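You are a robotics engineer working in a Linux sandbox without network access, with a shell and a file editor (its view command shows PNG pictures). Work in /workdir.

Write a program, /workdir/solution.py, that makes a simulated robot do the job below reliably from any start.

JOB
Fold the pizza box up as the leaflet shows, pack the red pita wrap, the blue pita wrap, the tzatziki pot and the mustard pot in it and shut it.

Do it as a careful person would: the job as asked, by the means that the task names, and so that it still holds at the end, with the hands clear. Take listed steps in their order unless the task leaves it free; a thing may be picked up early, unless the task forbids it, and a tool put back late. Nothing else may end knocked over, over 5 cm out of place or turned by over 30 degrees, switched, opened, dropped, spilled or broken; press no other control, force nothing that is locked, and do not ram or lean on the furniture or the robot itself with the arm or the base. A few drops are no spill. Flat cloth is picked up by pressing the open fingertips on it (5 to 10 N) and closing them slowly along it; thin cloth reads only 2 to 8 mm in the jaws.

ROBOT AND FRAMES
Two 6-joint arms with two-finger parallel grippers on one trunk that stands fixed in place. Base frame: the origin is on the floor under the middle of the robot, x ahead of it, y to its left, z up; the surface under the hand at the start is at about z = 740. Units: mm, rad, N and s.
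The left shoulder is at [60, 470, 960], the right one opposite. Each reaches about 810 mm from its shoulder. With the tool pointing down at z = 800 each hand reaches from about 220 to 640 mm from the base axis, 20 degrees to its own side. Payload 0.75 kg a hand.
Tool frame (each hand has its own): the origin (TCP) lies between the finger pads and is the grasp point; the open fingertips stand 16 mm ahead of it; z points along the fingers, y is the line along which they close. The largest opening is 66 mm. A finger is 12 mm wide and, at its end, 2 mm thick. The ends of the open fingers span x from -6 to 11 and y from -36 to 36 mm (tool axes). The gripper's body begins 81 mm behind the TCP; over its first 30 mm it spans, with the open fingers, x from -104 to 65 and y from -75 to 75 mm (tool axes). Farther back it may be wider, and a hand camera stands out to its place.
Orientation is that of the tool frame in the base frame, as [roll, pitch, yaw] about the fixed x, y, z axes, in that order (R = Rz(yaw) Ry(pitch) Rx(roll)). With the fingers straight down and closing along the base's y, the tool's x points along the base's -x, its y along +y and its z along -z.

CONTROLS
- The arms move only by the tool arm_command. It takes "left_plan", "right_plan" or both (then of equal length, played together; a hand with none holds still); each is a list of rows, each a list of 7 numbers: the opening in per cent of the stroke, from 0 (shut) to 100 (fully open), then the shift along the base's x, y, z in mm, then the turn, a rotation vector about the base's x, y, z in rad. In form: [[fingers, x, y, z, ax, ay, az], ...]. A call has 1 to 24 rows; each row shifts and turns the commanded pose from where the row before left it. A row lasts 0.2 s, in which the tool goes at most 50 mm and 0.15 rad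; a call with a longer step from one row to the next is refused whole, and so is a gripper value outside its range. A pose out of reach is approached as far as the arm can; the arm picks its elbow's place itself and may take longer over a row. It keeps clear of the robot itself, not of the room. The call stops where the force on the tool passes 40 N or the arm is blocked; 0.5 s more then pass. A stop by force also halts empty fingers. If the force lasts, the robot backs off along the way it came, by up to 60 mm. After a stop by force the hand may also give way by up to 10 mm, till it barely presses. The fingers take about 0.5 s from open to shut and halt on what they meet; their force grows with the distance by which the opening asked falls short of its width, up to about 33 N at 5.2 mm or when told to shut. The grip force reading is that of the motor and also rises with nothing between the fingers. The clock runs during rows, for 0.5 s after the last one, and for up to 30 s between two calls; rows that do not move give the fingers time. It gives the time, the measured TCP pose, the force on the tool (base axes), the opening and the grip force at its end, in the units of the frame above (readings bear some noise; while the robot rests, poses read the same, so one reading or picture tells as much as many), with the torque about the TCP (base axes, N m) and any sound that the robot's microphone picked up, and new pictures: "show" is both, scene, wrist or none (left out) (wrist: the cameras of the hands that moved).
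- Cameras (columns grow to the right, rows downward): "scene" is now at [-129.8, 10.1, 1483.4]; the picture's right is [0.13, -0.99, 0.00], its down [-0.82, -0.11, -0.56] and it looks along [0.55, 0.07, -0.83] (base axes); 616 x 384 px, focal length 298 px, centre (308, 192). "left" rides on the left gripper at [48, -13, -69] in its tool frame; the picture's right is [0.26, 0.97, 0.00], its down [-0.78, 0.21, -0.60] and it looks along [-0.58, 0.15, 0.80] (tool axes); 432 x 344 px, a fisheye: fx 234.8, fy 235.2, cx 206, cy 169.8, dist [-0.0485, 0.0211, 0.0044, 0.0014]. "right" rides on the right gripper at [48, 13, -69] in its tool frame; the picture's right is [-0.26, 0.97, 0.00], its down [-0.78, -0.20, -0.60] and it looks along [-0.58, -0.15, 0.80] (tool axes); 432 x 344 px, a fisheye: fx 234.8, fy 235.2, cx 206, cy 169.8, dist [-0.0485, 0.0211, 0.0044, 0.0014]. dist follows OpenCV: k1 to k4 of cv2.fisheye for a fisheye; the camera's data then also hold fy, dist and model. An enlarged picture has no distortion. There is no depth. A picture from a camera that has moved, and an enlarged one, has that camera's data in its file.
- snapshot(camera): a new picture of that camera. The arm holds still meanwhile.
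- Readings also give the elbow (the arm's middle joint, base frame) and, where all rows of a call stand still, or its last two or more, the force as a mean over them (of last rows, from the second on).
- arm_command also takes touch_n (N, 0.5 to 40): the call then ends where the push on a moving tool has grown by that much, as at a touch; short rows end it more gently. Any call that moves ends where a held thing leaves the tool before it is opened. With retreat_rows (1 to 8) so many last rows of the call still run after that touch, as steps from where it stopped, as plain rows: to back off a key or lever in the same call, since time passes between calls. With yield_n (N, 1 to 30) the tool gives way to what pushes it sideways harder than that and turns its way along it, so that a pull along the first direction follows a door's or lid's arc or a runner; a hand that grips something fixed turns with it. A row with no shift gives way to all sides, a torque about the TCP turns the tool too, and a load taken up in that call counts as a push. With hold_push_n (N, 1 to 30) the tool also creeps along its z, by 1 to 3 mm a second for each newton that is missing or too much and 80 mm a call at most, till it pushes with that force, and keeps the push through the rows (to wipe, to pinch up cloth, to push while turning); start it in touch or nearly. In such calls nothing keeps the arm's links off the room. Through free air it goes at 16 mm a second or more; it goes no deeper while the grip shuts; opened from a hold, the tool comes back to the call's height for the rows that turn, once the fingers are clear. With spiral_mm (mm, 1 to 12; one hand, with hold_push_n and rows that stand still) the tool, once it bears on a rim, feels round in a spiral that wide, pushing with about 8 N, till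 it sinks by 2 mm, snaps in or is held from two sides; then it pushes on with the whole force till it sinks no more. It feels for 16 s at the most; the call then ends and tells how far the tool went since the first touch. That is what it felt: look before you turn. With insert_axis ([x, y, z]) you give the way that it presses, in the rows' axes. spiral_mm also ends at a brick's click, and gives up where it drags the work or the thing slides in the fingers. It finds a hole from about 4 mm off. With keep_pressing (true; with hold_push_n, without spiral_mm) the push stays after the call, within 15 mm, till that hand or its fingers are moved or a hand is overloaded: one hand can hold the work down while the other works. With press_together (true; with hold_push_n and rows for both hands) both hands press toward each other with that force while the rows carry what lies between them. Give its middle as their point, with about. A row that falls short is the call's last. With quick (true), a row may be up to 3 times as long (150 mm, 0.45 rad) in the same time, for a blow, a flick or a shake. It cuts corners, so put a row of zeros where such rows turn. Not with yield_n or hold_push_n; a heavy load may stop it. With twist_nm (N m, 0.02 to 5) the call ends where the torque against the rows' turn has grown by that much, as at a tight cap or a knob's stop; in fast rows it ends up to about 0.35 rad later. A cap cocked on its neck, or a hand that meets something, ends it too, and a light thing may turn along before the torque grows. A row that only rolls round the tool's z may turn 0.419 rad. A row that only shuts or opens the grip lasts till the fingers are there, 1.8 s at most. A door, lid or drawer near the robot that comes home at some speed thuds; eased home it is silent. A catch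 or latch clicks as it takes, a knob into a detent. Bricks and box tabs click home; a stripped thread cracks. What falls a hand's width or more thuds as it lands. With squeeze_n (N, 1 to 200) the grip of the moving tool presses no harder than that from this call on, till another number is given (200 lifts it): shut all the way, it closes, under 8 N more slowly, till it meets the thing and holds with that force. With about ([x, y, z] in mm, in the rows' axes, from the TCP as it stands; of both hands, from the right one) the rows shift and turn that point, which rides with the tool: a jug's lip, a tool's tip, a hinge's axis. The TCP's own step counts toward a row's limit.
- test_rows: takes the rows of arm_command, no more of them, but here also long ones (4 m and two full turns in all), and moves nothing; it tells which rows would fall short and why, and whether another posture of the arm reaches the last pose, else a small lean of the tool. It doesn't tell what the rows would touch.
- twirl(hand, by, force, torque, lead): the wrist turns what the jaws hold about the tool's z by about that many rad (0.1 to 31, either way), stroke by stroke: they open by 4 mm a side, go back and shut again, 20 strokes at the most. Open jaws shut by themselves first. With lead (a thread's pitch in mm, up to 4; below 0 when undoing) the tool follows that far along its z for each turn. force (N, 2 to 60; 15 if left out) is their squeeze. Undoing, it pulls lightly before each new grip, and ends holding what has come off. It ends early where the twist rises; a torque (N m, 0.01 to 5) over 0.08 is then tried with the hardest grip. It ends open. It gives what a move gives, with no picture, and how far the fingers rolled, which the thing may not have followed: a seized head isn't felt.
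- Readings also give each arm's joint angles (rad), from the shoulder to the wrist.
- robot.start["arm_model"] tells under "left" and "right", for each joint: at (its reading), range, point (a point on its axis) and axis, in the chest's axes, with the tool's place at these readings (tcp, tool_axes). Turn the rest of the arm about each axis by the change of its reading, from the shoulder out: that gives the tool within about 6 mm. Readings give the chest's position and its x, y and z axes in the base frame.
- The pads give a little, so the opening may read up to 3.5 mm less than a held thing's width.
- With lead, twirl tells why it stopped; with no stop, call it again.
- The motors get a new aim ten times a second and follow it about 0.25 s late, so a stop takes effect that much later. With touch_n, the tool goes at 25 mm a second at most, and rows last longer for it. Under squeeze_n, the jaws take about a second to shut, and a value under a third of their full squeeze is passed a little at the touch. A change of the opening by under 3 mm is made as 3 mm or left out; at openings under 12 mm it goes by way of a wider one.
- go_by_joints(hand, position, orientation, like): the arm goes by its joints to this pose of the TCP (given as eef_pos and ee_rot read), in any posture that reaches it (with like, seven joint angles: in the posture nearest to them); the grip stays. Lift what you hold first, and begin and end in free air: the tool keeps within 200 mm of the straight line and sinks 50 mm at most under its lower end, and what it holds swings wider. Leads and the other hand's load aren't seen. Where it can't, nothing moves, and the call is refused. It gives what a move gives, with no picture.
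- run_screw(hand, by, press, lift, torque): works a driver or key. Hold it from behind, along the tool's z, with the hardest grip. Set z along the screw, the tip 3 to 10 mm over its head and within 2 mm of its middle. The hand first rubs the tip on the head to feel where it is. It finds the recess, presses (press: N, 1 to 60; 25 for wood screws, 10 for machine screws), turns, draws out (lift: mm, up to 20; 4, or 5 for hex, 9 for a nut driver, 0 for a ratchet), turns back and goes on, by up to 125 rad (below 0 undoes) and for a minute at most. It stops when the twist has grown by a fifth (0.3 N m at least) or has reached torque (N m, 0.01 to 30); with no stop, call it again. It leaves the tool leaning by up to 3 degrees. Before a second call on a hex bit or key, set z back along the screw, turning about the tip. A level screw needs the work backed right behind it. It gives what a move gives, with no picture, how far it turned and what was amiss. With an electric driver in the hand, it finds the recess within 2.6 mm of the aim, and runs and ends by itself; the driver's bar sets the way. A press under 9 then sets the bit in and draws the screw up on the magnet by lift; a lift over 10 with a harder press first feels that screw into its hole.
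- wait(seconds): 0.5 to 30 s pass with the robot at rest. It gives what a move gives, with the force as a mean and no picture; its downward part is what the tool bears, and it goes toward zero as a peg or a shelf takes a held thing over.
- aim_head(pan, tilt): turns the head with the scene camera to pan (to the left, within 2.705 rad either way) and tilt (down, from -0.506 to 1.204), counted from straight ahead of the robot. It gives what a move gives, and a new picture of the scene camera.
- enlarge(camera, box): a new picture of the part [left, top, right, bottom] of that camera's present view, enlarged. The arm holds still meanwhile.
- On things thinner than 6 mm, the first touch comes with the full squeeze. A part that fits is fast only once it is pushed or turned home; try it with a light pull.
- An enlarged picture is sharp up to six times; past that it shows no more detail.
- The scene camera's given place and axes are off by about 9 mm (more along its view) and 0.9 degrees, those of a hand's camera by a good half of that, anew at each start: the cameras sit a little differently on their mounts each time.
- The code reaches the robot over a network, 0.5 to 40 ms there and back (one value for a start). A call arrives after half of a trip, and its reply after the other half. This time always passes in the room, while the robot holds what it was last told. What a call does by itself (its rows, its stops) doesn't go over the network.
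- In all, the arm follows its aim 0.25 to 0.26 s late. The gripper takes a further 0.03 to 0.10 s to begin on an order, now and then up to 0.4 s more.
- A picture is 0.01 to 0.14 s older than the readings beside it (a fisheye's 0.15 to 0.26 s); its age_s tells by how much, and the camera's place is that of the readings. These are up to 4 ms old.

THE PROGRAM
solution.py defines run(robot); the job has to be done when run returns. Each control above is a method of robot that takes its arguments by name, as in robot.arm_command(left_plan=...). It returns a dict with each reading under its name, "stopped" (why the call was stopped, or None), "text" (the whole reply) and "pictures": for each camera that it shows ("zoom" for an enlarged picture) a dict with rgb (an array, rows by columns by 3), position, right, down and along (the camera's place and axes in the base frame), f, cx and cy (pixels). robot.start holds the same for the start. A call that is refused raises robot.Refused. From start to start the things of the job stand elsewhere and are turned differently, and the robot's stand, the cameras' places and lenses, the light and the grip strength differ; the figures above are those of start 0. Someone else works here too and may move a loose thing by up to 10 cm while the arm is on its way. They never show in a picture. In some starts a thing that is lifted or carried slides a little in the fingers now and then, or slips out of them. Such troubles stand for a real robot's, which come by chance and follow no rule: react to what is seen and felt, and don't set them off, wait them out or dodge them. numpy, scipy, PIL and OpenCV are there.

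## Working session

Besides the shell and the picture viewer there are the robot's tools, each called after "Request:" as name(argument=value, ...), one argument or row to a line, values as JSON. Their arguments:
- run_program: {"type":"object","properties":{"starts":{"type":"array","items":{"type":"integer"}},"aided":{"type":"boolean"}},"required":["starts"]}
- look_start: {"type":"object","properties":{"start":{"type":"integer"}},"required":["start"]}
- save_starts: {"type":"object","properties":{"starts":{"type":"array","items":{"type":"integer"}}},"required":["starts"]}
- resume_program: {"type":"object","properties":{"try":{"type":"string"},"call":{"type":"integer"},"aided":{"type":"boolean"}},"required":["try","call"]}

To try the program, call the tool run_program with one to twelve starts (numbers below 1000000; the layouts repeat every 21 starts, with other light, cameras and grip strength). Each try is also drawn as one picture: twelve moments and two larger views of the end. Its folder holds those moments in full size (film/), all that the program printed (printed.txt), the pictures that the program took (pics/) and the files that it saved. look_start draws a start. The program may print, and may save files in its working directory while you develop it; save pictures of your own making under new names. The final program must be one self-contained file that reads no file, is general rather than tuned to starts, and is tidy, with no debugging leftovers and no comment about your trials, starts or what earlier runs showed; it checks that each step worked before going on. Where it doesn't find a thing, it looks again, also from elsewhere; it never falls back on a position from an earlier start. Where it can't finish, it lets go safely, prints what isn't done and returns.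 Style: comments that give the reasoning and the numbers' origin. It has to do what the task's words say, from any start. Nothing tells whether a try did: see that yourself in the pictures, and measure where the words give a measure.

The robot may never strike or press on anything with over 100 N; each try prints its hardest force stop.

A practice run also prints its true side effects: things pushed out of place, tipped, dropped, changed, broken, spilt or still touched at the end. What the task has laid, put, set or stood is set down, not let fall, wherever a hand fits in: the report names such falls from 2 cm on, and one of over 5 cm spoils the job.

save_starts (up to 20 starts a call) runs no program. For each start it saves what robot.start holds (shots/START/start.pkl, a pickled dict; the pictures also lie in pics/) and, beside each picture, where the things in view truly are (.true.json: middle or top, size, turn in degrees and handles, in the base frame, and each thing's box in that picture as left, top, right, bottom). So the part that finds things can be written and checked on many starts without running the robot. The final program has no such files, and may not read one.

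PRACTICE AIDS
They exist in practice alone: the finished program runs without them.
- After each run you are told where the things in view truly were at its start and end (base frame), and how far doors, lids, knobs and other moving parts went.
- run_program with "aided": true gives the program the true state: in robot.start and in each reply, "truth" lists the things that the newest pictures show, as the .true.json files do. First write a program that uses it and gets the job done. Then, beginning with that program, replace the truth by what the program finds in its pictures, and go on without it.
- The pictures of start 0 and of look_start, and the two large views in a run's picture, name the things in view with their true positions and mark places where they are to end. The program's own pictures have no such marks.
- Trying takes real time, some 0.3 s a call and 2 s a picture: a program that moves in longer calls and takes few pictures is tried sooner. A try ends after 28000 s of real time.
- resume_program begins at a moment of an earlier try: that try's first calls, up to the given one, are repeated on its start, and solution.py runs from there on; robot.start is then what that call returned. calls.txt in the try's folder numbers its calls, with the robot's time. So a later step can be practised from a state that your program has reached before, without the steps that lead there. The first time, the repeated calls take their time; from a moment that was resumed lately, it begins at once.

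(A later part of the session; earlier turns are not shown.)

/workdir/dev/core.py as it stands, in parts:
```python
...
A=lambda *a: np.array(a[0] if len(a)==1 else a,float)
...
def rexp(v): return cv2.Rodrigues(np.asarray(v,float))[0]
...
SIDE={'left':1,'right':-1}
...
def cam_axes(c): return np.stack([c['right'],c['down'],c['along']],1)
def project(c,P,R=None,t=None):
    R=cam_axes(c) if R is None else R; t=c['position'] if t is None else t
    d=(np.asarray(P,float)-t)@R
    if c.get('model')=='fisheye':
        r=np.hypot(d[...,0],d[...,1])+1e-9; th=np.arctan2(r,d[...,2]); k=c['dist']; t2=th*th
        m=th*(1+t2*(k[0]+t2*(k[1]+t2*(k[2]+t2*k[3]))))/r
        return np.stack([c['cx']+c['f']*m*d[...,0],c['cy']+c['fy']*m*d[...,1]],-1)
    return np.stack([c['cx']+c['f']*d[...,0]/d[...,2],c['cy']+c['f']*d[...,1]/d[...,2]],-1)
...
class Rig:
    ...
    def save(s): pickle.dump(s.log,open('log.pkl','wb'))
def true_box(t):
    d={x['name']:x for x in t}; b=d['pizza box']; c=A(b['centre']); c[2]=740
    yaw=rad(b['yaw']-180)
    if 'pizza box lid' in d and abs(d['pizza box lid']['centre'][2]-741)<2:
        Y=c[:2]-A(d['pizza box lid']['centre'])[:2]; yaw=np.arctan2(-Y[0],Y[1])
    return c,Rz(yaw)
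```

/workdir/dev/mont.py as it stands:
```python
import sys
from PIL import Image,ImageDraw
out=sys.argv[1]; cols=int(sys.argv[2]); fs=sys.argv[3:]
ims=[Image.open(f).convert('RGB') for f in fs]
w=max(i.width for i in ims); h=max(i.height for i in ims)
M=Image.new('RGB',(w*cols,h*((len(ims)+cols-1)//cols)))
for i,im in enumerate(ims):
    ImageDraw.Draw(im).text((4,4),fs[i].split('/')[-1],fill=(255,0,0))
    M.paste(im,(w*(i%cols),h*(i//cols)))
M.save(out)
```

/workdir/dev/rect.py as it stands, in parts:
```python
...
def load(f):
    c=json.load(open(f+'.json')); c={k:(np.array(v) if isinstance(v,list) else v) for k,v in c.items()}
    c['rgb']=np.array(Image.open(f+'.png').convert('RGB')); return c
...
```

Request:
run_program(
  starts=[4,25,17],
  aided=true,
)

```text
start 4: the program ran to its end; ended at 128 s after 71 calls; force stops 0; side effects: none; picture: runs/005_start4/film.png
truly, at the start (base frame, mm): pizza box middle [421.0, 130.0, 741.0], turned 180.0 degrees; red pita wrap middle [511.0, 491.0, 757.0], turned 43.0 degrees; pizza box inside top [421.0, 128.0, 743.0], turned 180.0 degrees; blue pita wrap middle [507.0, -371.0, 757.0], turned -161.0 degrees; tzatziki pot middle [343.0, 400.0, 756.0], turned -138.0 degrees; mustard pot middle [379.0, -352.0, 756.0], turned -132.0 degrees; pizza box right back ear middle [294.0, 0.0, 741.0], turned to 0.0 degrees (shut 90.0, open 0.0); pizza box back wall middle [420.0, -2.0, 741.0], turned to -0.0 degrees (shut 90.0, open 0.0); pizza box right lid wing middle [303.0, -130.0, 741.0], turned to 0.0 degrees (shut 90.0, open 0.0); pizza box lid middle [419.0, -128.0, 741.0], turned to 0.0 degrees (shut 90.0, open 0.0); pizza box right side middle [295.0, 130.0, 741.0], turned to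 0.0 degrees (shut 90.0, open 0.0); pizza box left back ear middle [546.0, -2.0, 741.0], turned to 0.0 degrees (shut 90.0, open 0.0); pizza box left lid wing middle [536.0, -132.0, 741.0], turned to 0.0 degrees (shut 90.0, open 0.0); pizza box right front ear middle [296.0, 263.0, 741.0], turned to -0.0 degrees (shut 90.0, open 0.0); pizza box lid flap middle [418.0, -249.0, 741.0], turned to 0.0 degrees (shut 90.0, open 0.0); pizza box front wall middle [422.0, 261.0, 741.0], turned to -0.0 degrees (shut 90.0, open 0.0)
truly, at the end (base frame, mm): pizza box middle [421.0, 130.0, 741.0], turned 180.0 degrees; red pita wrap middle [511.0, 491.0, 757.0], turned 43.0 degrees; pizza box inside top [421.0, 128.0, 743.0], turned 180.0 degrees; blue pita wrap middle [507.0, -371.0, 757.0], turned -161.0 degrees; tzatziki pot middle [343.0, 400.0, 756.0], turned -138.0 degrees; mustard pot middle [379.0, -352.0, 756.0], turned -132.0 degrees; pizza box lid flap middle [418.0, -249.0, 741.0], turned to 0.0 degrees (shut 90.0, open 0.0); pizza box inner wall middle [422.0, 316.0, 741.0], turned to 0.0 degrees (shut 90.0, open 0.0); pizza box wall top middle [422.0, 289.0, 741.0], turned to 0.0 degrees (shut 90.0, open 0.0); pizza box right front ear middle [296.0, 263.0, 741.0], turned to -0.0 degrees (shut 90.0, open 0.0); pizza box front wall middle [422.0, 261.0, 741.0], turned to -0.0 degrees (shut 90.0, open 0.0); pizza box right lid wing middle [303.0, -130.0, 741.0], turned to 0.0 degrees (shut 90.0, open 0.0); pizza box lid middle [419.0, -128.0, 741.0], turned to 0.0 degrees (shut 90.0, open 0.0); pizza box left front ear middle [548.0, 261.0, 741.0], turned to -0.0 degrees (shut 90.0, open 0.0); pizza box left lid wing middle [536.0, -132.0, 741.0], turned to 0.0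 degrees (shut 90.0, open 0.0)
truly, parts that move: pizza box right back ear turns from 90 (shut) to 0 (open) degrees: 0 at the start, 0 to 0 on the way, 0 at the end; pizza box back wall turns from 90 (shut) to 0 (open) degrees: -0 at the start, -0 to -0 on the way, -0 at the end; pizza box right lid wing turns from 90 (shut) to 0 (open) degrees: 0 at the start, 0 to 0 on the way, 0 at the end; pizza box lid turns from 90 (shut) to 0 (open) degrees: 0 at the start, 0 to 0 on the way, 0 at the end; pizza box right side turns from 90 (shut) to 0 (open) degrees: 0 at the start, 0 to 0 on the way, 0 at the end; pizza box left back ear turns from 90 (shut) to 0 (open) degrees: 0 at the start, 0 to 0 on the way, 0 at the end; pizza box left lid wing turns from 90 (shut) to 0 (open) degrees: 0 at the start, 0 to 0 on the way, 0 at the end; pizza box right front ear turns from 90 (shut) to 0 (open) degrees: -0 at the start, -0 to -0 on the way, -0 at the end
F=[ 4.8 -2.  -0.7] gap=20.0
pose l t=44.8 p=[314.9 327.6 880.8] cmd-p=[-0.1  0.2  2.6] rot=[ 0.1 -0.4 -0. ] F=[ 3.5 -2.1 -2.4] gap=0.0
pose l t=48.3 p=[296.5 132.  861.6] cmd-p=[ 1.3 -3.2  0.2] rot=[ 0.3 -0.8 -0.2] F=[-1.2  4.6  0.7] gap=65.9
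pose l t=53.6 p=[363.  246.9 821.7] cmd-p=[-0.9  1.7 -4.5] rot=[-0.4  0.9  0.1] F=[ 1.1 -0.4  2.7] gap=40.0
pose l t=55.9 p=[464.  233.3 812.9] cmd-p=[ 2.4 -1.8 -0.1] rot=[-0.4  0.3 -0.5] F=[-5.7  2.7  0.4] gap=20.0
pose l t=62.2 p=[412.2 251.5 819.3] cmd-p=[ 0.5 -1.3 -1.3] rot=[ 0.  -1.7 -0.5] F=[-5.1  2.7  0.3] gap=0.0
pose l t=68.3 p=[407.4 317.1 832.9] cmd-p=[ 0.6 -0.8  5.5] rot=[-0.2 -0.7 -0.6] F=[ 3.9 -0.3 -3.9] gap=65.9
pose r t=75.3 p=[327.1  22.9 864.5] cmd-p=[ 1.3  5.9 -3.2] rot=[-0.4 -1.2  0. ] F=[-3.7 -5.7  0.5] gap=40.0
pose r t=79.4 p=[ 344.2 -150.3  865.1] cmd-p=[1.5 1.9 5.3] rot=[ 1.5 -2.5  1. ] F=[ 3.6  4.1 -2.2] gap=20.0
pose r t=83.7 p=[309.  -86.6 848.8] cmd-p=[1.7 5.1 5.5] rot=[ 0.6 -1.6 -0.3] F=[ 3.7  4.2 -1. ] gap=0.0
pose r t=88.0 p=[414.3 124.5 839.5] cmd-p=[ 1.9  5.4 -0.2] rot=[0.5 0.6 0.7] F=[-5.3 -7.8  0.7] gap=65.9
pose r t=92.4 p=[373.2  73.6 822.7] cmd-p=[-61.7 -71.   19.7] rot=[ 30.   49.8 -93.2] F=[ 2.8  6.7 -2.6] gap=40.0
pose r t=97.7 p=[436.7  72.6 835.3] cmd-p=[  4.2 -74.7  -5.2] rot=[-18.8   7.5 -17.8] F=[-6.6 -5.9  1.1] gap=20.0
pose r t=99.3 p=[434.5  68.4 833.3] cmd-p=[ -29.3 -137.9   45. ] rot=[-32.1 -41.5  49.3] F=[-6.7 -5.5  0.1] gap=0.0
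pose r t=101.5 p=[433.   67.2 835.9] cmd-p=[-108.5  -95.6   22.8] rot=[-28.1 -46.1  80.5] F=[-6.1 -6.5  0.2] gap=65.9
pose r t=105.3 p=[393.    1.9 802.5] cmd-p=[-119.6 -111.4   31.7] rot=[-60.7 -21.1  45. ] F=[ 2.5  4.3 -4.9] gap=40.0
pose r t=108.5 p=[462.8  61.4 860.8] cmd-p=[-115.4 -113.2   18.1] rot=[-19.7 -57.5  53.9] F=[-9.4 -6.9  1.2] gap=20.0
pose r t=110.4 p=[439.2  76.7 853.9] cmd-p=[-140.4  -93.     4.9] rot=[-16.1 -67.5  55.7] F=[-0.5 -0.6  0.1] gap=0.0
pose r t=112.2 p=[438.8  76.1 850.9] cmd-p=[-130.6   50.9  -17.9] rot=[  -5.7 -105.3  106.7] F=[-3.7 -2.9  0.1] gap=65.9
pose r t=115.9 p=[435.9 -75.5 825.4] cmd-p=[-130.1  -68.1  -17.2] rot=[-91.2  -0.2  57.8] F=[ 3.9  3.9 -3.1] gap=40.0
pose r t=120.1 p=[488.5 -58.1 876.5] cmd-p=[-110.7  -65.3  -18.8] rot=[ -2.  -95.3  85.3] F=[-11.1  -5.3   1.1] gap=20.0
pose r t=121.8 p=[489.  -52.8 877.8] cmd-p=[-66.6  57.    8.8] rot=[ -8.4 -77.9  66.4] F=[-8.4 -5.5  2.1] gap=0.0
pose r t=124.0 p=[489.  -52.8 876.6] cmd-p=[-31.7 -19.6  31.9] rot=[ -1.2 -88.   92.6] F=[3.5 2.4 0.8] gap=65.9

start 25: the program ran to its end; ended at 127 s after 71 calls; force stops 0; side effects: none; picture: runs/005_start25/film.png
truly, at the start (base frame, mm): pizza box middle [421.0, 130.0, 741.0], turned 180.0 degrees; red pita wrap middle [511.0, 491.0, 757.0], turned 43.0 degrees; pizza box inside top [421.0, 128.0, 743.0], turned 180.0 degrees; blue pita wrap middle [507.0, -371.0, 757.0], turned -161.0 degrees; tzatziki pot middle [343.0, 400.0, 756.0], turned -138.0 degrees; mustard pot middle [379.0, -352.0, 756.0], turned -132.0 degrees; pizza box lid middle [419.0, -128.0, 741.0], turned to 0.0 degrees (shut 90.0, open 0.0); pizza box front wall middle [422.0, 261.0, 741.0], turned to -0.0 degrees (shut 90.0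, open 0.0); pizza box wall top middle [422.0, 289.0, 741.0], turned to 0.0 degrees (shut 90.0, open 0.0); pizza box inner wall middle [422.0, 316.0, 741.0], turned to 0.0 degrees (shut 90.0, open 0.0); pizza box right lid wing middle [303.0, -130.0, 741.0], turned to 0.0 degrees (shut 90.0, open 0.0); pizza box right front ear middle [296.0, 263.0, 741.0], turned to -0.0 degrees (shut 90.0, open 0.0); pizza box back wall middle [420.0, -2.0, 741.0], turned to -0.0 degrees (shut 90.0, open 0.0); pizza box lid flap middle [418.0, -249.0, 741.0], turned to 0.0 degrees (shut 90.0, open 0.0); pizza box left lid wing middle [536.0, -132.0, 741.0], turned to 0.0 degrees (shut 90.0, open 0.0); pizza box left front ear middle [548.0, 261.0, 741.0], turned to -0.0 degrees (shut 90.0, open 0.0)
truly, at the end (base frame, mm): pizza box middle [421.0, 130.0, 741.0], turned 180.0 degrees; red pita wrap middle [511.0, 491.0, 757.0], turned 43.0 degrees; pizza box inside top [421.0, 128.0, 743.0], turned 180.0 degrees; blue pita wrap middle [507.0, -371.0, 757.0], turned -161.0 degrees; tzatziki pot middle [343.0, 400.0, 756.0], turned -138.0 degrees; mustard pot middle [379.0, -352.0, 756.0], turned -132.0 degrees; light bulb middle [200.0, 720.0, 1060.0], turned 90.0 degrees; pizza box lid flap middle [418.0, -249.0, 741.0], turned to 0.0 degrees (shut 90.0, open 0.0); pizza box inner wall middle [422.0, 316.0, 741.0], turned to 0.0 degrees (shut 90.0, open 0.0); pizza box wall top middle [422.0, 289.0, 741.0], turned to 0.0 degrees (shut 90.0, open 0.0); pizza box right front ear middle [296.0, 263.0, 741.0], turned to -0.0 degrees (shut 90.0, open 0.0); pizza box front wall middle [422.0, 261.0, 741.0], turned to -0.0 degrees (shut 90.0, open 0.0); pizza box right lid wing middle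 [303.0, -130.0, 741.0], turned to 0.0 degrees (shut 90.0, open 0.0); pizza box lid middle [419.0, -128.0, 741.0], turned to 0.0 degrees (shut 90.0, open 0.0); pizza box left front ear middle [548.0, 261.0, 741.0], turned to -0.0 degrees (shut 90.0, open 0.0); pizza box left lid wing middle [536.0, -132.0, 741.0], turned to 0.0 degrees (shut 90.0, open 0.0)
truly, parts that move: pizza box lid turns from 90 (shut) to 0 (open) degrees: 0 at the start, 0 to 0 on the way, 0 at the end; pizza box front wall turns from 90 (shut) to 0 (open) degrees: -0 at the start, -0 to -0 on the way, -0 at the end; pizza box wall top turns from 90 (shut) to 0 (open) degrees: 0 at the start, 0 to 0 on the way, 0 at the end; pizza box inner wall turns from 90 (shut) to 0 (open) degrees: 0 at the start, 0 to 0 on the way, 0 at the end; pizza box right lid wing turns from 90 (shut) to 0 (open) degrees: 0 at the start, 0 to 0 on the way, 0 at the end; pizza box right front ear turns from 90 (shut) to 0 (open) degrees: -0 at the start, -0 to -0 on the way, -0 at the end; pizza box back wall turns from 90 (shut) to 0 (open) degrees: -0 at the start, -0 to -0 on the way, -0 at the end; pizza box lid flap turns from 90 (shut) to 0 (open) degrees: 0 at the start, 0 to 0 on the way, 0 at the end
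0.2 -3.   0. ] F=[ 5.5 -2.  -0.9] gap=19.7
pose l t=44.5 p=[314.8 327.  882.5] cmd-p=[-0.   0.8  0.9] rot=[ 0.  -0.3  0. ] F=[ 3.7 -0.4 -2.1] gap=0.0
pose l t=48.0 p=[297.5 131.3 862.1] cmd-p=[ 0.3 -2.5 -0.3] rot=[ 0.5 -0.9 -0.1] F=[-2.3  4.8  0.3] gap=65.8
pose l t=53.3 p=[363.5 246.2 824.1] cmd-p=[-1.4  2.4 -6.9] rot=[-0.5  1.  -0.3] F=[ 0.3 -0.6  2.8] gap=39.7
pose l t=55.5 p=[463.7 231.3 814.6] cmd-p=[ 2.7  0.2 -1.8] rot=[-0.5  0.5 -0.4] F=[-5.3  3.2  1. ] gap=19.7
pose l t=61.8 p=[411.7 249.8 820.4] cmd-p=[ 1.   0.4 -2.4] rot=[ 0.1 -1.8 -0.7] F=[-3.7  2.2  0. ] gap=0.0
pose l t=67.9 p=[406.4 316.2 833.8] cmd-p=[1.6 0.1 4.6] rot=[-0.2 -0.9 -0.4] F=[ 3.8  0.3 -3.8] gap=65.8
pose r t=74.9 p=[329.1  24.6 862.8] cmd-p=[-0.7  4.2 -1.5] rot=[-0.3 -0.6 -0.1] F=[-3.1 -5.1  0.6] gap=40.0
pose r t=79.0 p=[ 344.  -149.2  863.3] cmd-p=[1.7 0.8 7.1] rot=[ 1.1 -2.6  0.9] F=[ 4.9  5.  -1.8] gap=20.0
pose r t=83.2 p=[309.2 -85.9 848.1] cmd-p=[1.5 4.4 6.2] rot=[ 0.6 -1.4  0. ] F=[ 2.9  3.6 -2.3] gap=0.0
pose r t=87.5 p=[414.2 124.2 836.9] cmd-p=[2.  5.7 2.4] rot=[0.9 0.4 0.9] F=[-4.7 -7.4  1. ] gap=65.8
pose r t=91.9 p=[373.8  73.1 821.8] cmd-p=[-62.3 -70.5  20.6] rot=[ 28.3  47.9 -91.3] F=[ 3.2  5.9 -3.2] gap=40.0
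pose r t=96.9 p=[437.5  70.  831.1] cmd-p=[  3.4 -72.1  -1. ] rot=[-17.6   6.5 -16.6] F=[0.9 1.8 0.3] gap=20.0
pose r t=99.0 p=[435.   64.9 826.6] cmd-p=[ -29.8 -134.4   51.7] rot=[-30.8 -41.4  50.9] F=[0.1 0.4 0.3] gap=0.0
pose r t=100.7 p=[432.6  64.5 828.2] cmd-p=[-108.1  -92.9   30.5] rot=[-26.7 -46.1  82.4] F=[-3.1 -4.5  0.9] gap=66.1
pose r t=104.4 p=[393.7  -2.1 801.7] cmd-p=[-120.3 -107.4   32.5] rot=[-60.9 -22.2  46.7] F=[ 2.7  3.6 -3.3] gap=40.0
pose r t=107.7 p=[464.8  59.8 859.5] cmd-p=[-117.4 -111.6   19.4] rot=[-18.5 -58.2  55.1] F=[-8.7 -6.5  2.1] gap=20.0
pose r t=109.8 p=[440.1  73.8 848.8] cmd-p=[-141.3  -90.1   10. ] rot=[-14.7 -68.2  57.6] F=[-7.4 -7.5  1.1] gap=0.0
pose r t=111.4 p=[440.4  74.  850.5] cmd-p=[-132.2   53.   -17.5] rot=[  -4.8 -105.7  109. ] F=[-9.1 -6.9  1.2] gap=65.5
pose r t=115.1 p=[438.  -79.2 824.5] cmd-p=[-132.2  -64.4  -16.3] rot=[-91.8  -0.5  60.1] F=[ 2.6  3.4 -4.4] gap=39.7
pose r t=119.2 p=[492.  -63.1 879.4] cmd-p=[-114.2  -60.3  -21.7] rot=[ -1.5 -95.4  86.9] F=[-1.7 -0.7  1.1] gap=19.7
pose r t=121.3 p=[491.5 -57.8 875.3] cmd-p=[-69.1  62.   11.3] rot=[ -7.5 -78.5  68.2] F=[3.8 2.  0.8] gap=0.0
pose r t=123.0 p=[491.  -58.6 879.1] cmd-p=[-33.7 -13.8  29.4] rot=[  0.6 -87.9  94.3] F=[-8.4 -4.   1.7] gap=66.1

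start 17: the program ran to its end; ended at 125 s after 69 calls; force stops 0; side effects: none; picture: runs/005_start17/film.png
truly, at the start (base frame, mm): pizza box middle [408.0, 104.0, 741.0], turned 170.0 degrees; red pita wrap middle [550.0, 432.0, 757.0], turned -138.0 degrees; pizza box inside top [407.0, 103.0, 743.0], turned 170.0 degrees; blue pita wrap middle [521.0, -430.0, 757.0], turned -67.0 degrees; tzatziki pot middle [309.0, 378.0, 756.0], turned 58.0 degrees; mustard pot middle [335.0, -362.0, 756.0], turned -9.0 degrees; pizza box lid middle [364.0, -149.0, 741.0], turned to 0.0 degrees (shut 90.0, open 0.0); pizza box right lid wing middle [249.0, -133.0, 741.0], turned to 0.0 degrees (shut 90.0, open 0.0); pizza box back wall middle [386.0, -25.0, 741.0], turned to -0.0 degrees (shut 90.0, open 0.0); pizza box right back ear middle [262.0, -4.0, 741.0], turned to 0.0 degrees (shut 90.0, open 0.0); pizza box left lid wing middle [479.0, -172.0, 741.0], turned to 0.0 degrees (shut 90.0, open 0.0); pizza box lid flap middle [344.0, -269.0, 741.0], turned to 0.0 degrees (shut 90.0, open 0.0); pizza box right front ear middle [306.0, 256.0, 741.0], turned to -0.0 degrees (shut 90.0, open 0.0); pizza box front wall middle [430.0, 234.0, 741.0], turned to -0.0 degrees (shut 90.0, open 0.0); pizza box wall top middle [434.0, 261.0, 741.0], turned to -0.0 degrees (shut 90.0, open 0.0); pizza box left back ear middle [510.0, -46.0, 741.0], turned to 0.0 degrees (shut 90.0, open 0.0)
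truly, at the end (base frame, mm): pizza box middle [408.0, 104.0, 741.0], turned 170.0 degrees; red pita wrap middle [550.0, 432.0, 757.0], turned -138.0 degrees; pizza box inside top [407.0, 103.0, 743.0], turned 170.0 degrees; blue pita wrap middle [521.0, -430.0, 757.0], turned -67.0 degrees; tzatziki pot middle [309.0, 378.0, 756.0], turned 58.0 degrees; mustard pot middle [335.0, -362.0, 756.0], turned -9.0 degrees; pizza box lid flap middle [344.0, -269.0, 741.0], turned to 0.0 degrees (shut 90.0, open 0.0); pizza box inner wall middle [439.0, 288.0, 741.0], turned to 0.0 degrees (shut 90.0, open 0.0); pizza box right front ear middle [306.0, 256.0, 741.0], turned to -0.0 degrees (shut 90.0, open 0.0); pizza box wall top middle [434.0, 261.0, 741.0], turned to -0.0 degrees (shut 90.0, open 0.0); pizza box front wall middle [430.0, 234.0, 741.0], turned to -0.0 degrees (shut 90.0, open 0.0); battery charger middle [370.0, 880.0, 839.0], turned -180.0 degrees; pizza box lid middle [364.0, -149.0, 741.0], turned to 0.0 degrees (shut 90.0, open 0.0); pizza box left lid wing middle [479.0, -172.0, 741.0], turned to 0.0 degrees (shut 90.0, open 0.0); pizza box right lid wing middle [249.0, -133.0, 741.0], turned to 0.0 degrees (shut 90.0, open 0.0)
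truly, parts that move: pizza box lid turns from 90 (shut) to 0 (open) degrees: 0 at the start, 0 to 0 on the way, 0 at the end; pizza box right lid wing turns from 90 (shut) to 0 (open) degrees: 0 at the start, 0 to 0 on the way, 0 at the end; pizza box back wall turns from 90 (shut) to 0 (open) degrees: -0 at the start, -0 to -0 on the way, -0 at the end; pizza box right back ear turns from 90 (shut) to 0 (open) degrees: 0 at the start, 0 to 0 on the way, 0 at the end; pizza box left lid wing turns from 90 (shut) to 0 (open) degrees: 0 at the start, 0 to 0 on the way, 0 at the end; pizza box lid flap turns from 90 (shut) to 0 (open) degrees: 0 at the start, 0 to 0 on the way, 0 at the end; pizza box right front ear turns from 90 (shut) to 0 (open) degrees: -0 at the start, -0 to -0 on the way, -0 at the end; pizza box front wall turns from 90 (shut) to 0 (open) degrees: -0 at the start, -0 to -0 on the way, -0 at the end
=[-3.5  2.   1.6] gap=40.0
pose l t=39.6 p=[407.2 230.  848.5] cmd-p=[ 3.  -4.2  8.9] rot=[-0.6 -2.8 -0.1] F=[ 5.  -2.3 -1.5] gap=20.0
pose l t=42.3 p=[284.9 129.9 862.1] cmd-p=[ 1.4 -6.9 -0.3] rot=[ 0.1 -1.   0.6] F=[-0.9  3.7  0. ] gap=0.0
pose l t=46.9 p=[312.1  87.9 879.9] cmd-p=[ 1.8 -2.7  1.6] rot=[-0.8  0.6 -0.4] F=[ 1.4 -1.9  1.1] gap=66.0
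pose l t=49.3 p=[363.7 233.4 819.4] cmd-p=[ 5.6 -2.7 -2.2] rot=[-0.6  0.9 -0.5] F=[-4.   1.3  0.9] gap=40.0
pose l t=51.5 p=[464.7 202.  812.1] cmd-p=[ 4.7 -5.4  0.7] rot=[-0.4  0.3 -0.2] F=[-5.5  3.3  1. ] gap=20.0
pose l t=57.8 p=[414.2 227.2 818.3] cmd-p=[ 5.3 -3.3 -0.3] rot=[ 0.1 -1.9  0. ] F=[-5.9  2.3 -0.2] gap=0.0
pose l t=63.8 p=[421.6 292.4 831.8] cmd-p=[ 4.1 -2.5  6.6] rot=[-0.5 -0.6 -0.6] F=[ 4.1 -0.4 -3.6] gap=66.0
pose r t=70.5 p=[298.7  13.2 862.9] cmd-p=[ 1.4  6.2 -1.6] rot=[-0.1 -0.8  0. ] F=[-3.2 -4.9  1.6] gap=40.0
pose r t=74.6 p=[ 288.  -160.8  865.8] cmd-p=[0.1 2.5 4.6] rot=[ 1.5 -2.2  0.7] F=[ 2.7  5.1 -1.1] gap=20.0
pose r t=79.8 p=[301.7  24.7 889.8] cmd-p=[-1.1  4.1 -1.2] rot=[-0.   0.2 -0.2] F=[-1.5 -6.5 -0.3] gap=0.0
pose r t=82.8 p=[263.8 -90.4 848.7] cmd-p=[0.7 3.8 5.6] rot=[ 0.7 -1.2 -0.3] F=[ 1.5  4.4 -0.6] gap=66.0
pose r t=87.1 p=[400.6  99.9 837.6] cmd-p=[2.6 4.8 1.7] rot=[0.6 0.4 0.2] F=[-4.  -5.5  0.6] gap=40.0
pose r t=89.3 p=[403.5 -33.7 812.5] cmd-p=[ 2.5  4.1 17.6] rot=[ 1.4 -0.4  0.7] F=[ 5.1  6.5 -1.9] gap=20.0
pose r t=93.3 p=[359.5 -94.6 867.1] cmd-p=[ 0.2  4.4 11.2] rot=[ 0.7 -1.7  0.2] F=[ 3.9  5.6 -1.2] gap=0.0
pose r t=95.7 p=[286.4 -41.  862. ] cmd-p=[ 0.5  4.6 -3.3] rot=[-0.3 -1.1  0.1] F=[ 0.2 -0.7  1.1] gap=66.0
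pose r t=99.8 p=[ 223.2 -113.2  831.4] cmd-p=[-0.   5.1  2.8] rot=[0.5 0.4 0. ] F=[ 0.5  3.  -1.2] gap=40.0
pose r t=102.8 p=[303.6 -67.2 882.2] cmd-p=[ 2.   3.9 -3.3] rot=[-0.7 -0.5 -0. ] F=[-2.8 -4.2 -0.2] gap=20.0
pose r t=104.8 p=[264.5 -22.7 865.5] cmd-p=[-1.   2.3 -6.7] rot=[-1.1 -0.9 -0. ] F=[0.4 1.2 1.7] gap=0.0
pose r t=108.2 p=[400.9 -19.1 826. ] cmd-p=[ 2.   2.9 -1.1] rot=[-0.2  0.3  0.1] F=[-5.4 -5.5  1.3] gap=65.8
pose r t=111.1 p=[ 249.2 -151.7  803.9] cmd-p=[0.3 4.7 4.3] rot=[ 0.4  0.  -0.8] F=[ 1.1  3.5 -2.4] gap=39.6
pose r t=115.7 p=[ 319.  -145.1  851.6] cmd-p=[4.9 6.2 6.1] rot=[ 1.2 -2.8 -0.8] F=[ 0.4 -0.6 -2.3] gap=19.8
pose r t=118.1 p=[386.3 -25.3 886.3] cmd-p=[2.5 4.9 0.3] rot=[-0.4 -1.4 -0.5] F=[-3.  -3.6 -0.1] gap=0.0
pose r t=120.6 p=[ 407.8 -103.1  896.9] cmd-p=[ 2.9  1.5 11.6] rot=[ 1.1 -3.1 -0.3] F=[ 4.9  5.6 -0.2] gap=66.0
```

```bash
cd /workdir; ls runs/005_start17 ; python3 dev/mont.py v/a.png 4 $(ls runs/005_start17/pics/*left.png | sed -n 2,9p) $(ls runs/005_start17/pics/*right.png | sed -n 2,5p)
```

```text
calls.txt
film
film.png
log.pkl
pics
printed.txt
solution.py
```

View /workdir/v/a.png

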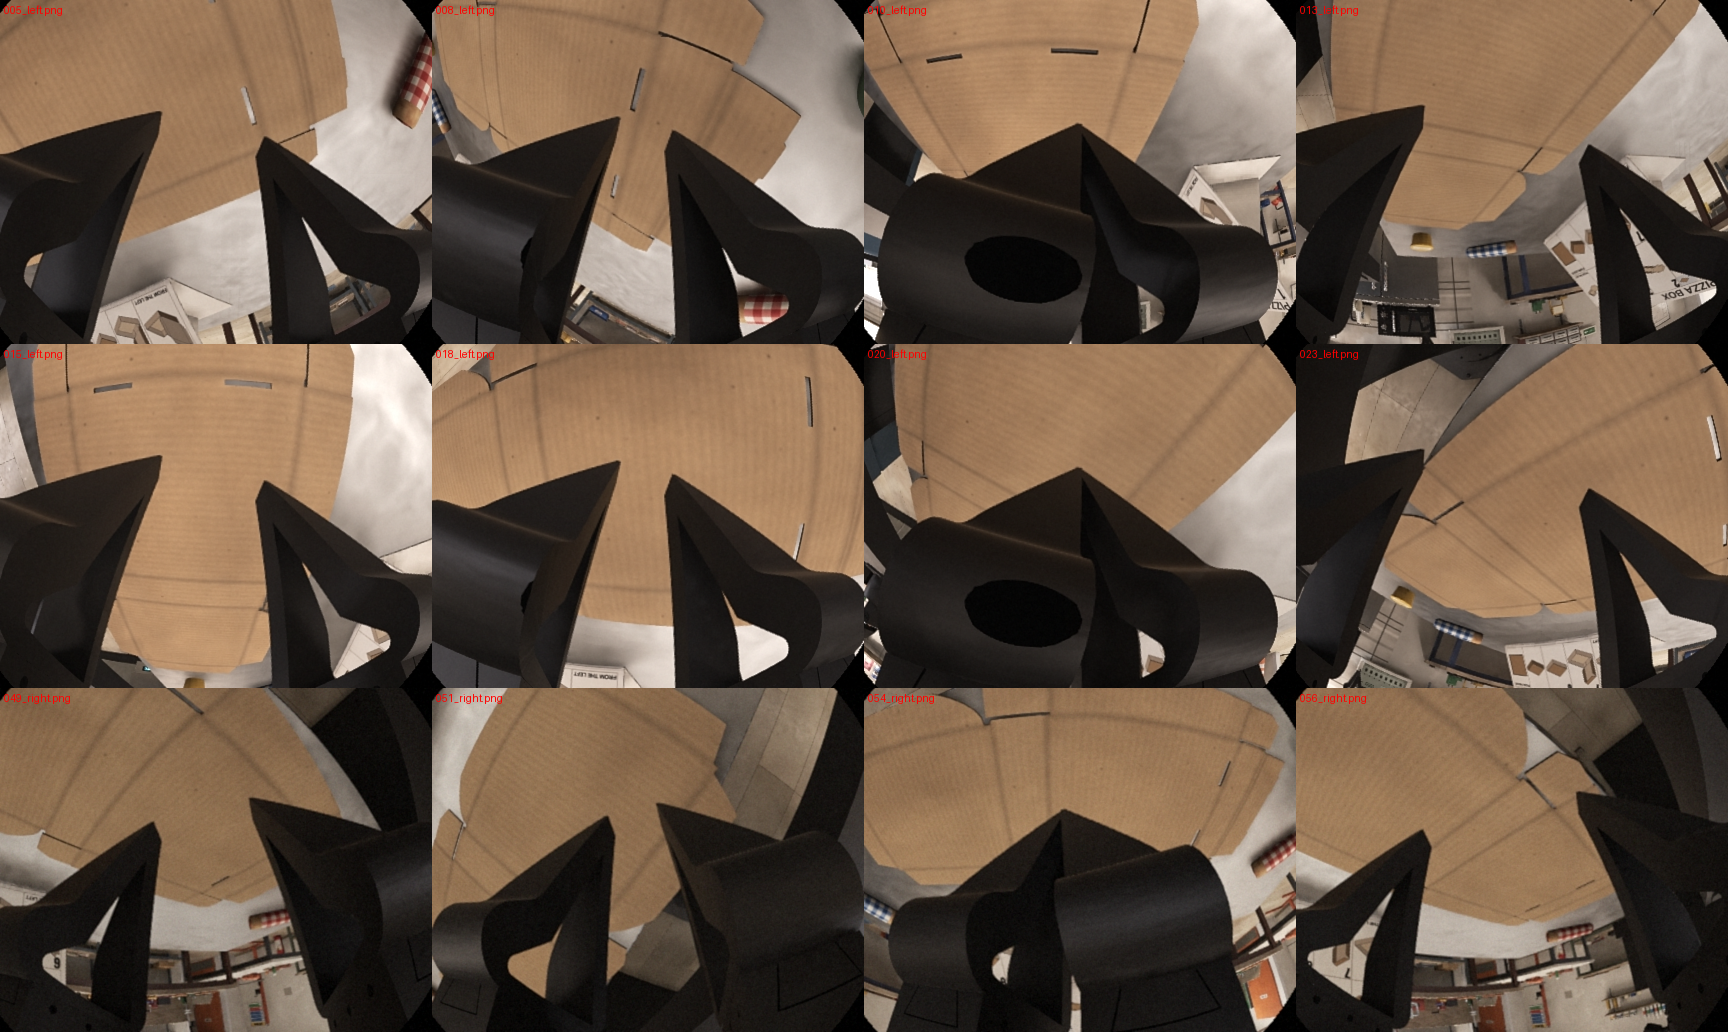

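```bash
cd /workdir; cat > dev/fit0.py <<'E'
from core import *
from scipy.ndimage import map_coordinates
HALF=[(0,211),(40,211),(41,214),(73,214),(74,211),(96.5,211),(99.8,157.5),(103,157.5),(105,164.5),(140.5,164.5),(149.7,144),(149.7,105),(151.2,105),(151.2,-105),(149.7,-105),(149.7,-141),(140.5,-161),(104.5,-161),(103,-157.3),(98.3,-157.3),(98.3,-163),(108,-167),(119,-178),(129,-193),(136.7,-208),(136.7,-337.5),(98.3,-352),(98.3,-360.3),(91.5,-360.3),(80.5,-400.5),(0,-400.5)]
OUT=A(HALF+[(-x,y) for x,y in HALF[-2:0:-1]])
def samples(poly,step,closed=True,minlen=10):
    P=[];T=[];I=[]
    for i in range(len(poly)-(not closed)):
        a,b=poly[i],poly[(i+1)%len(poly)]; L=np.linalg.norm(b-a)
        if L<minlen: continue
        n=max(1,int(L/step))
        for k in range(n): P.append(a+(b-a)*(k+.5)/n); T.append((b-a)/L); I.append(i)
    return A(P),A(T),np.array(I)
P2,T2,IDX=samples(OUT,5); N2=np.c_[-T2[:,1],T2[:,0]]   # outward (polygon is clockwise)
EP=np.c_[P2,np.full(len(P2),3.2)]; EN=np.c_[N2,0*P2[:,0]]; ET=np.c_[T2,0*P2[:,0]]
CRE=[((101.5,100),(101.5,-100)),((-101.5,100),(-101.5,-100)),((-98,-106.5),(98,-106.5)),((-94,-155.6),(94,-155.6)),((97,-170),(97,-350)),((-97,-170),(-97,-350)),((-88,-358.6),(88,-358.6)),((-34,106.5),(34,106.5)),((-96,159),(96,159))]
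cp=[samples(A(c),8,False) for c in CRE]; CP=np.vstack([c[0] for c in cp]); CT=np.vstack([c[1] for c in cp])
CP=np.c_[CP,np.full(len(CP),3.2)]; CT=np.c_[CT,0*CT[:,0]]
def feats(c):
    f=cv2.GaussianBlur(c['rgb'].astype('f'),(0,0),0.8); l=f.mean(2)
    br=(f[...,0]-f[...,2]); ch=br/(f[...,0]+f[...,2]+10)
    card=(ch>0.17)&(l>50); lv=np.median(br[card]) if card.any() else 60; ll=np.median(l[card]) if card.any() else 100
    dark=cv2.morphologyEx((l<0.42*ll).astype('u1'),cv2.MORPH_OPEN,np.ones((4,4),'u1'))
    return br/lv,np.log(l+5),cv2.dilate(dark,np.ones((7,7),'u1'))
def measure(c,F,R,t,w,Bw):
    br,lg,dark=F; out=[]; H,W=br.shape; s=np.arange(-w-4,w+4.1,.5)
    for kind,(P,T) in enumerate(((EP,ET),(CP,CT))):
        if kind and w>8: continue
        Pw=P@Bw[1].T+Bw[0]; u=project(c,Pw,R,t); tt=project(c,Pw+T@Bw[1].T,R,t)-u; sc=np.linalg.norm(tt,axis=1); tt/=sc[:,None]
        n=np.c_[tt[:,1],-tt[:,0]]
        ok=(u[:,0]>3)&(u[:,1]>3)&(u[:,0]<W-4)&(u[:,1]<H-4)&(((Pw-t)@R)[:,2]>0)
        xy=u[:,None]+s[None,:,None]*n[:,None]
        g=lambda im,o=1: map_coordinates(im,[xy[...,1],xy[...,0]],order=o,mode='nearest')
        bad=g(dark,0)>0
        if kind==0:
            v=g(br); k=3; d=np.zeros_like(v); d[:,k:-k]=v[:,:-2*k]-v[:,2*k:]; thr=0.3
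        else:
            v=sum(map_coordinates(lg,[xy[...,1]+j*tt[:,1:],xy[...,0]+j*tt[:,:1]],order=1,mode='nearest') for j in (-3,-1.5,0,1.5,3))/5
            k=8; d=np.zeros_like(v); d[:,k:-k]=np.minimum(v[:,:-2*k],v[:,2*k:])*.5+.25*(v[:,:-2*k]+v[:,2*k:])-v[:,k:-k]; thr=0.035
        d[bad]=0; d[:,np.abs(s)>w]=0
        j=np.clip((d*(1-.4*(s/w)**2)).argmax(1),1,len(s)-2); i=np.arange(len(j))
        a,b,e=d[i,j-1],d[i,j],d[i,j+1]; off=s[j]+.5*np.clip(.5*(a-e)/(a-2*b+e-1e-9),-1,1)
        ok&=(b>thr)&(a>0)&(e>0)&~bad[:,len(s)//2]
        out.append((P[ok],(u+off[:,None]*n)[ok],n[ok],np.full(ok.sum(),1. if kind==0 else .5),np.where(ok)[0]+kind*10000))
    return [np.concatenate(x) for x in zip(*out)]
def fitcam(c,Bw,R=None,t=None,ws=(30,30,22,15,10,7,5,3,3)):
    F=feats(c); R0=cam_axes(c) if R is None else R; t0=c['position'] if t is None else t; x=np.zeros(6)
    S=A(15,15,15,.07,.07,.07)
    for w in ws:
        P,U,N,wt,ids=measure(c,F,rexp(x[3:])@R0,t0+x[:3],w,Bw); Pw=P@Bw[1].T+Bw[0]
        res=lambda x:((project(c,Pw,rexp(x[3:])@R0,t0+x[:3])-U)*N).sum(1)
        for it in range(5):
            r=res(x); J=np.stack([(res(x+np.eye(6)[k]*S*1e-3)-r)/1e-3 for k in range(6)],1)
            sg=max(.5,w/5); W=wt/(1+(r/sg)**2)/sg**2/4
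            Hh=J.T@(J*W[:,None])+np.eye(6); x=x-S*np.linalg.solve(Hh,J.T@(W*r)+x/S)
    r=res(x)
    return dict(R=rexp(x[3:])@R0,t=t0+x[:3],x=x,n=len(r),rms=np.median(np.abs(r)),sd=S*np.sqrt(np.diag(np.linalg.inv(Hh))),U=U,r=r,ids=ids,P=P,N=N)
def draw(c,Bw,R,t,U=None):
    im=c['rgb'].copy()
    for u in project(c,np.vstack([EP,CP])@Bw[1].T+Bw[0],R,t): 
        if np.abs(u).max()<2000: cv2.circle(im,tuple(np.round(u).astype(int)),1,(0,0,255),-1)
    if U is not None:
        for u in U: im[int(np.clip(round(u[1]),0,im.shape[0]-1)),int(np.clip(round(u[0]),0,im.shape[1]-1))]=(0,255,0)
    return im
def montage(ims,cols,f):
    from PIL import Image
    w=max(i.shape[1] for i in ims); h=max(i.shape[0] for i in ims); M=np.zeros((h*((len(ims)+cols-1)//cols),w*cols,3),'u1')
    for i,im in enumerate(ims): M[h*(i//cols):h*(i//cols)+im.shape[0],w*(i%cols):w*(i%cols)+im.shape[1]]=im
    Image.fromarray(M).save(f)
if __name__=='__main__':
    data={}
    for st in [17,4,25]:
        log=pickle.load(open(f'/workdir/runs/005_start{st}/log.pkl','rb'))
        Bw=true_box(json.load(open(f'/workdir/shots/{st}/pics/000_scene.true.json'))['things']); ims=[]; data[st]=[]
        for e in log:
            for h,c in e['r'].get('pictures',{}).items():
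                if h not in SIDE: continue
                f=fitcam(c,Bw); r=e['r']; p=A(r[h+'_eef_pos']); R=Rot.from_euler('xyz',r[h+'_ee_rot']).as_matrix()
                dR=rexp(f['x'][3:]); dp=f['t']+dR@(p-c['position'])-p
                data[st].append((h,r,c,f,Bw))
                if st==17: print(h[0],f['n'],round(f['rms'],2),'dp',dp,'dw tool',R.T@deg(f['x'][3:]),'sd',f['sd'][:3].max().round(1),'q',deg(np.delete(r[h+'_joint angles'],2)).round())
                ims.append(draw(c,Bw,f['R'],f['t'],f['U']))
        if st==17: montage(ims[:4]+ims[16:20],4,'/workdir/v/a.png')
    pickle.dump(data,open('/workdir/dev/cal.pkl','wb'))
E
cd dev; python3 fit0.py
```

```text
l 117 0.19 dp [-1.5 -1.  -6.6] dw tool [ 3.2  0.3 -2.1] sd 1.7 q [ 46.  37.  73. -13.  75.   3.]
l 277 0.19 dp [11.1 -0.3  0.7] dw tool [ 1.9 -1.4 -4. ] sd 0.7 q [ 23.  11. 131.  46.  33. -30.]
l 114 0.1 dp [ 1.5 -6.2  3. ] dw tool [-1.4 -3.  -2.8] sd 1.7 q [  22.   29.   90.   25.   58. -105.]
l 282 0.19 dp [ 2.7 -0.9 -2.4] dw tool [ 1.3 -1.7 -3.7] sd 1.1 q [ 47.  19. 103.   1.  38. -48.]
l 256 0.19 dp [-3.1 -2.1 -6.1] dw tool [ 1.6 -3.7 -1.6] sd 1.4 q [ 43.  40.  67.  -8.  79. -71.]
l 105 0.34 dp [ 5.9 -3.  -2.8] dw tool [ 4.8  0.4 -1.2] sd 1.9 q [43. 44. 69. 13. 76.  5.]
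l 102 0.26 dp [-0.5 -5.3  1. ] dw tool [ 1.7 -3.4 -2. ] sd 1.6 q [ 37.  50.  56.  15.  78. -57.]
l 271 0.18 dp [ 3.7 -3.5 -0.2] dw tool [ 2.  -1.4 -3.9] sd 0.9 q [ 52.  20. 114.  20.  39. -34.]
l 121 0.16 dp [ 9.6  4.3 -2.1] dw tool [ 2.   0.7 -3.9] sd 1.1 q [ 33.  25. 111.  36.  30.  34.]
l 220 0.22 dp [ 0.5 -2.4 -1.9] dw tool [-0.2 -2.8 -3.6] sd 1.2 q [ 31.  19. 109.  11.  45. -91.]
l 159 0.16 dp [ 1.7  1.5 -5.6] dw tool [ 2.3  0.8 -3.9] sd 1.9 q [ 65.  13. 116. -26.  40.   4.]
l 280 0.18 dp [ 7.5  6.5 -5.9] dw tool [-0.6  0.8 -4.1] sd 1.0 q [ 60.  13. 115. -19.  25. 103.]
l 139 0.18 dp [ 9.8  2.4 -1.7] dw tool [ 2.7  1.2 -3.9] sd 1.3 q [ 24.  18. 122.  46.  39.  31.]
l 105 0.16 dp [ 2.5  4.  -4. ] dw tool [ 1.3  3.1 -2.7] sd 1.2 q [33. 36. 85.  2. 58. 73.]
l 113 0.15 dp [ 0.4 -4.9  2.5] dw tool [-1.7 -3.8 -2.5] sd 1.4 q [  24.   33.   93.   25.   66. -109.]
l 128 0.12 dp [12.8  7.4 -0.6] dw tool [ 2.1 -1.1 -4. ] sd 1.6 q [ 14.  15. 130.  75.  27. -11.]
r 224 0.19 dp [ 1.9 -1.1  1.5] dw tool [-0.4  0.9  0.6] sd 1.3 q [65. 30. 88. -6. 41. 18.]
r 170 0.34 dp [-3.  -2.5 -1.5] dw tool [-1.6 -1.   0. ] sd 1.3 q [ 64.  21. 103. -23.  67. -55.]
r 265 0.3 dp [ 2.  -4.   1.4] dw tool [ 0.2  1.8 -0.1] sd 0.7 q [ 69.  38.  68. -14.  67.  67.]
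r 274 0.21 dp [ 3.4 -0.6 -1. ] dw tool [-0.3  0.4  0.4] sd 1.2 q [ 62.  15. 117.  -1.  26.   8.]
r 143 0.19 dp [ 3.2 -4.3  1.7] dw tool [-0.1  0.8  0.2] sd 1.8 q [54. 50. 64. 32. 31. 67.]
r 122 0.52 dp [ 1.9 -3.6  1.6] dw tool [-0.5  1.8 -0.4] sd 2.0 q [43. 47. 68. 28. 62. 67.]
r 220 0.21 dp [ 1.2 -2.4  0.4] dw tool [-1.4  1.3  0.1] sd 1.4 q [ 55.  28.  88. -11.  60.  16.]
r 335 0.29 dp [-0.3 -1.9 -0. ] dw tool [-1.5  0.5 -0. ] sd 0.9 q [ 67.  31.  85. -13.  63.  -5.]
r 302 0.25 dp [ 5.9 -4.   0.1] dw tool [1.  0.1 0.6] sd 0.5 q [ 70.  12. 127. -28.  20.  97.]
r 197 0.28 dp [ 2.6 -1.4  3.8] dw tool [-1.9  0.3  0.2] sd 1.4 q [54. 22. 97. 16. 51. -6.]
r 149 0.36 dp [ 1.8 -1.8  5.2] dw tool [-1.6  0.1  0.5] sd 2.0 q [ 62.  23.  99.  12.  40. -10.]
r 214 0.35 dp [ 0.5 -1.5  3.7] dw tool [-1.1  1.  -0.6] sd 1.1 q [45. 55. 50. 22. 80. 34.]
r 137 0.21 dp [ 2.7 -3.9  0.2] dw tool [1.2 1.5 0.5] sd 1.1 q [ 71.  25. 112. -28.  53.  91.]
r 232 0.33 dp [-0.1 -0.6 -0.4] dw tool [-0.4 -0.7  0.7] sd 1.1 q [ 51.  12. 120.   4.  26. -58.]
r 182 0.24 dp [-1.4 -1.3  2. ] dw tool [-1.1 -0.4  0.4] sd 2.1 q [ 52.  34.  74.   5.  58. -28.]
r 296 0.24 dp [-1.  -2.   1.5] dw tool [-1.  -1.   0.2] sd 1.2 q [ 46.  25.  87.   2.  54. -60.]
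```

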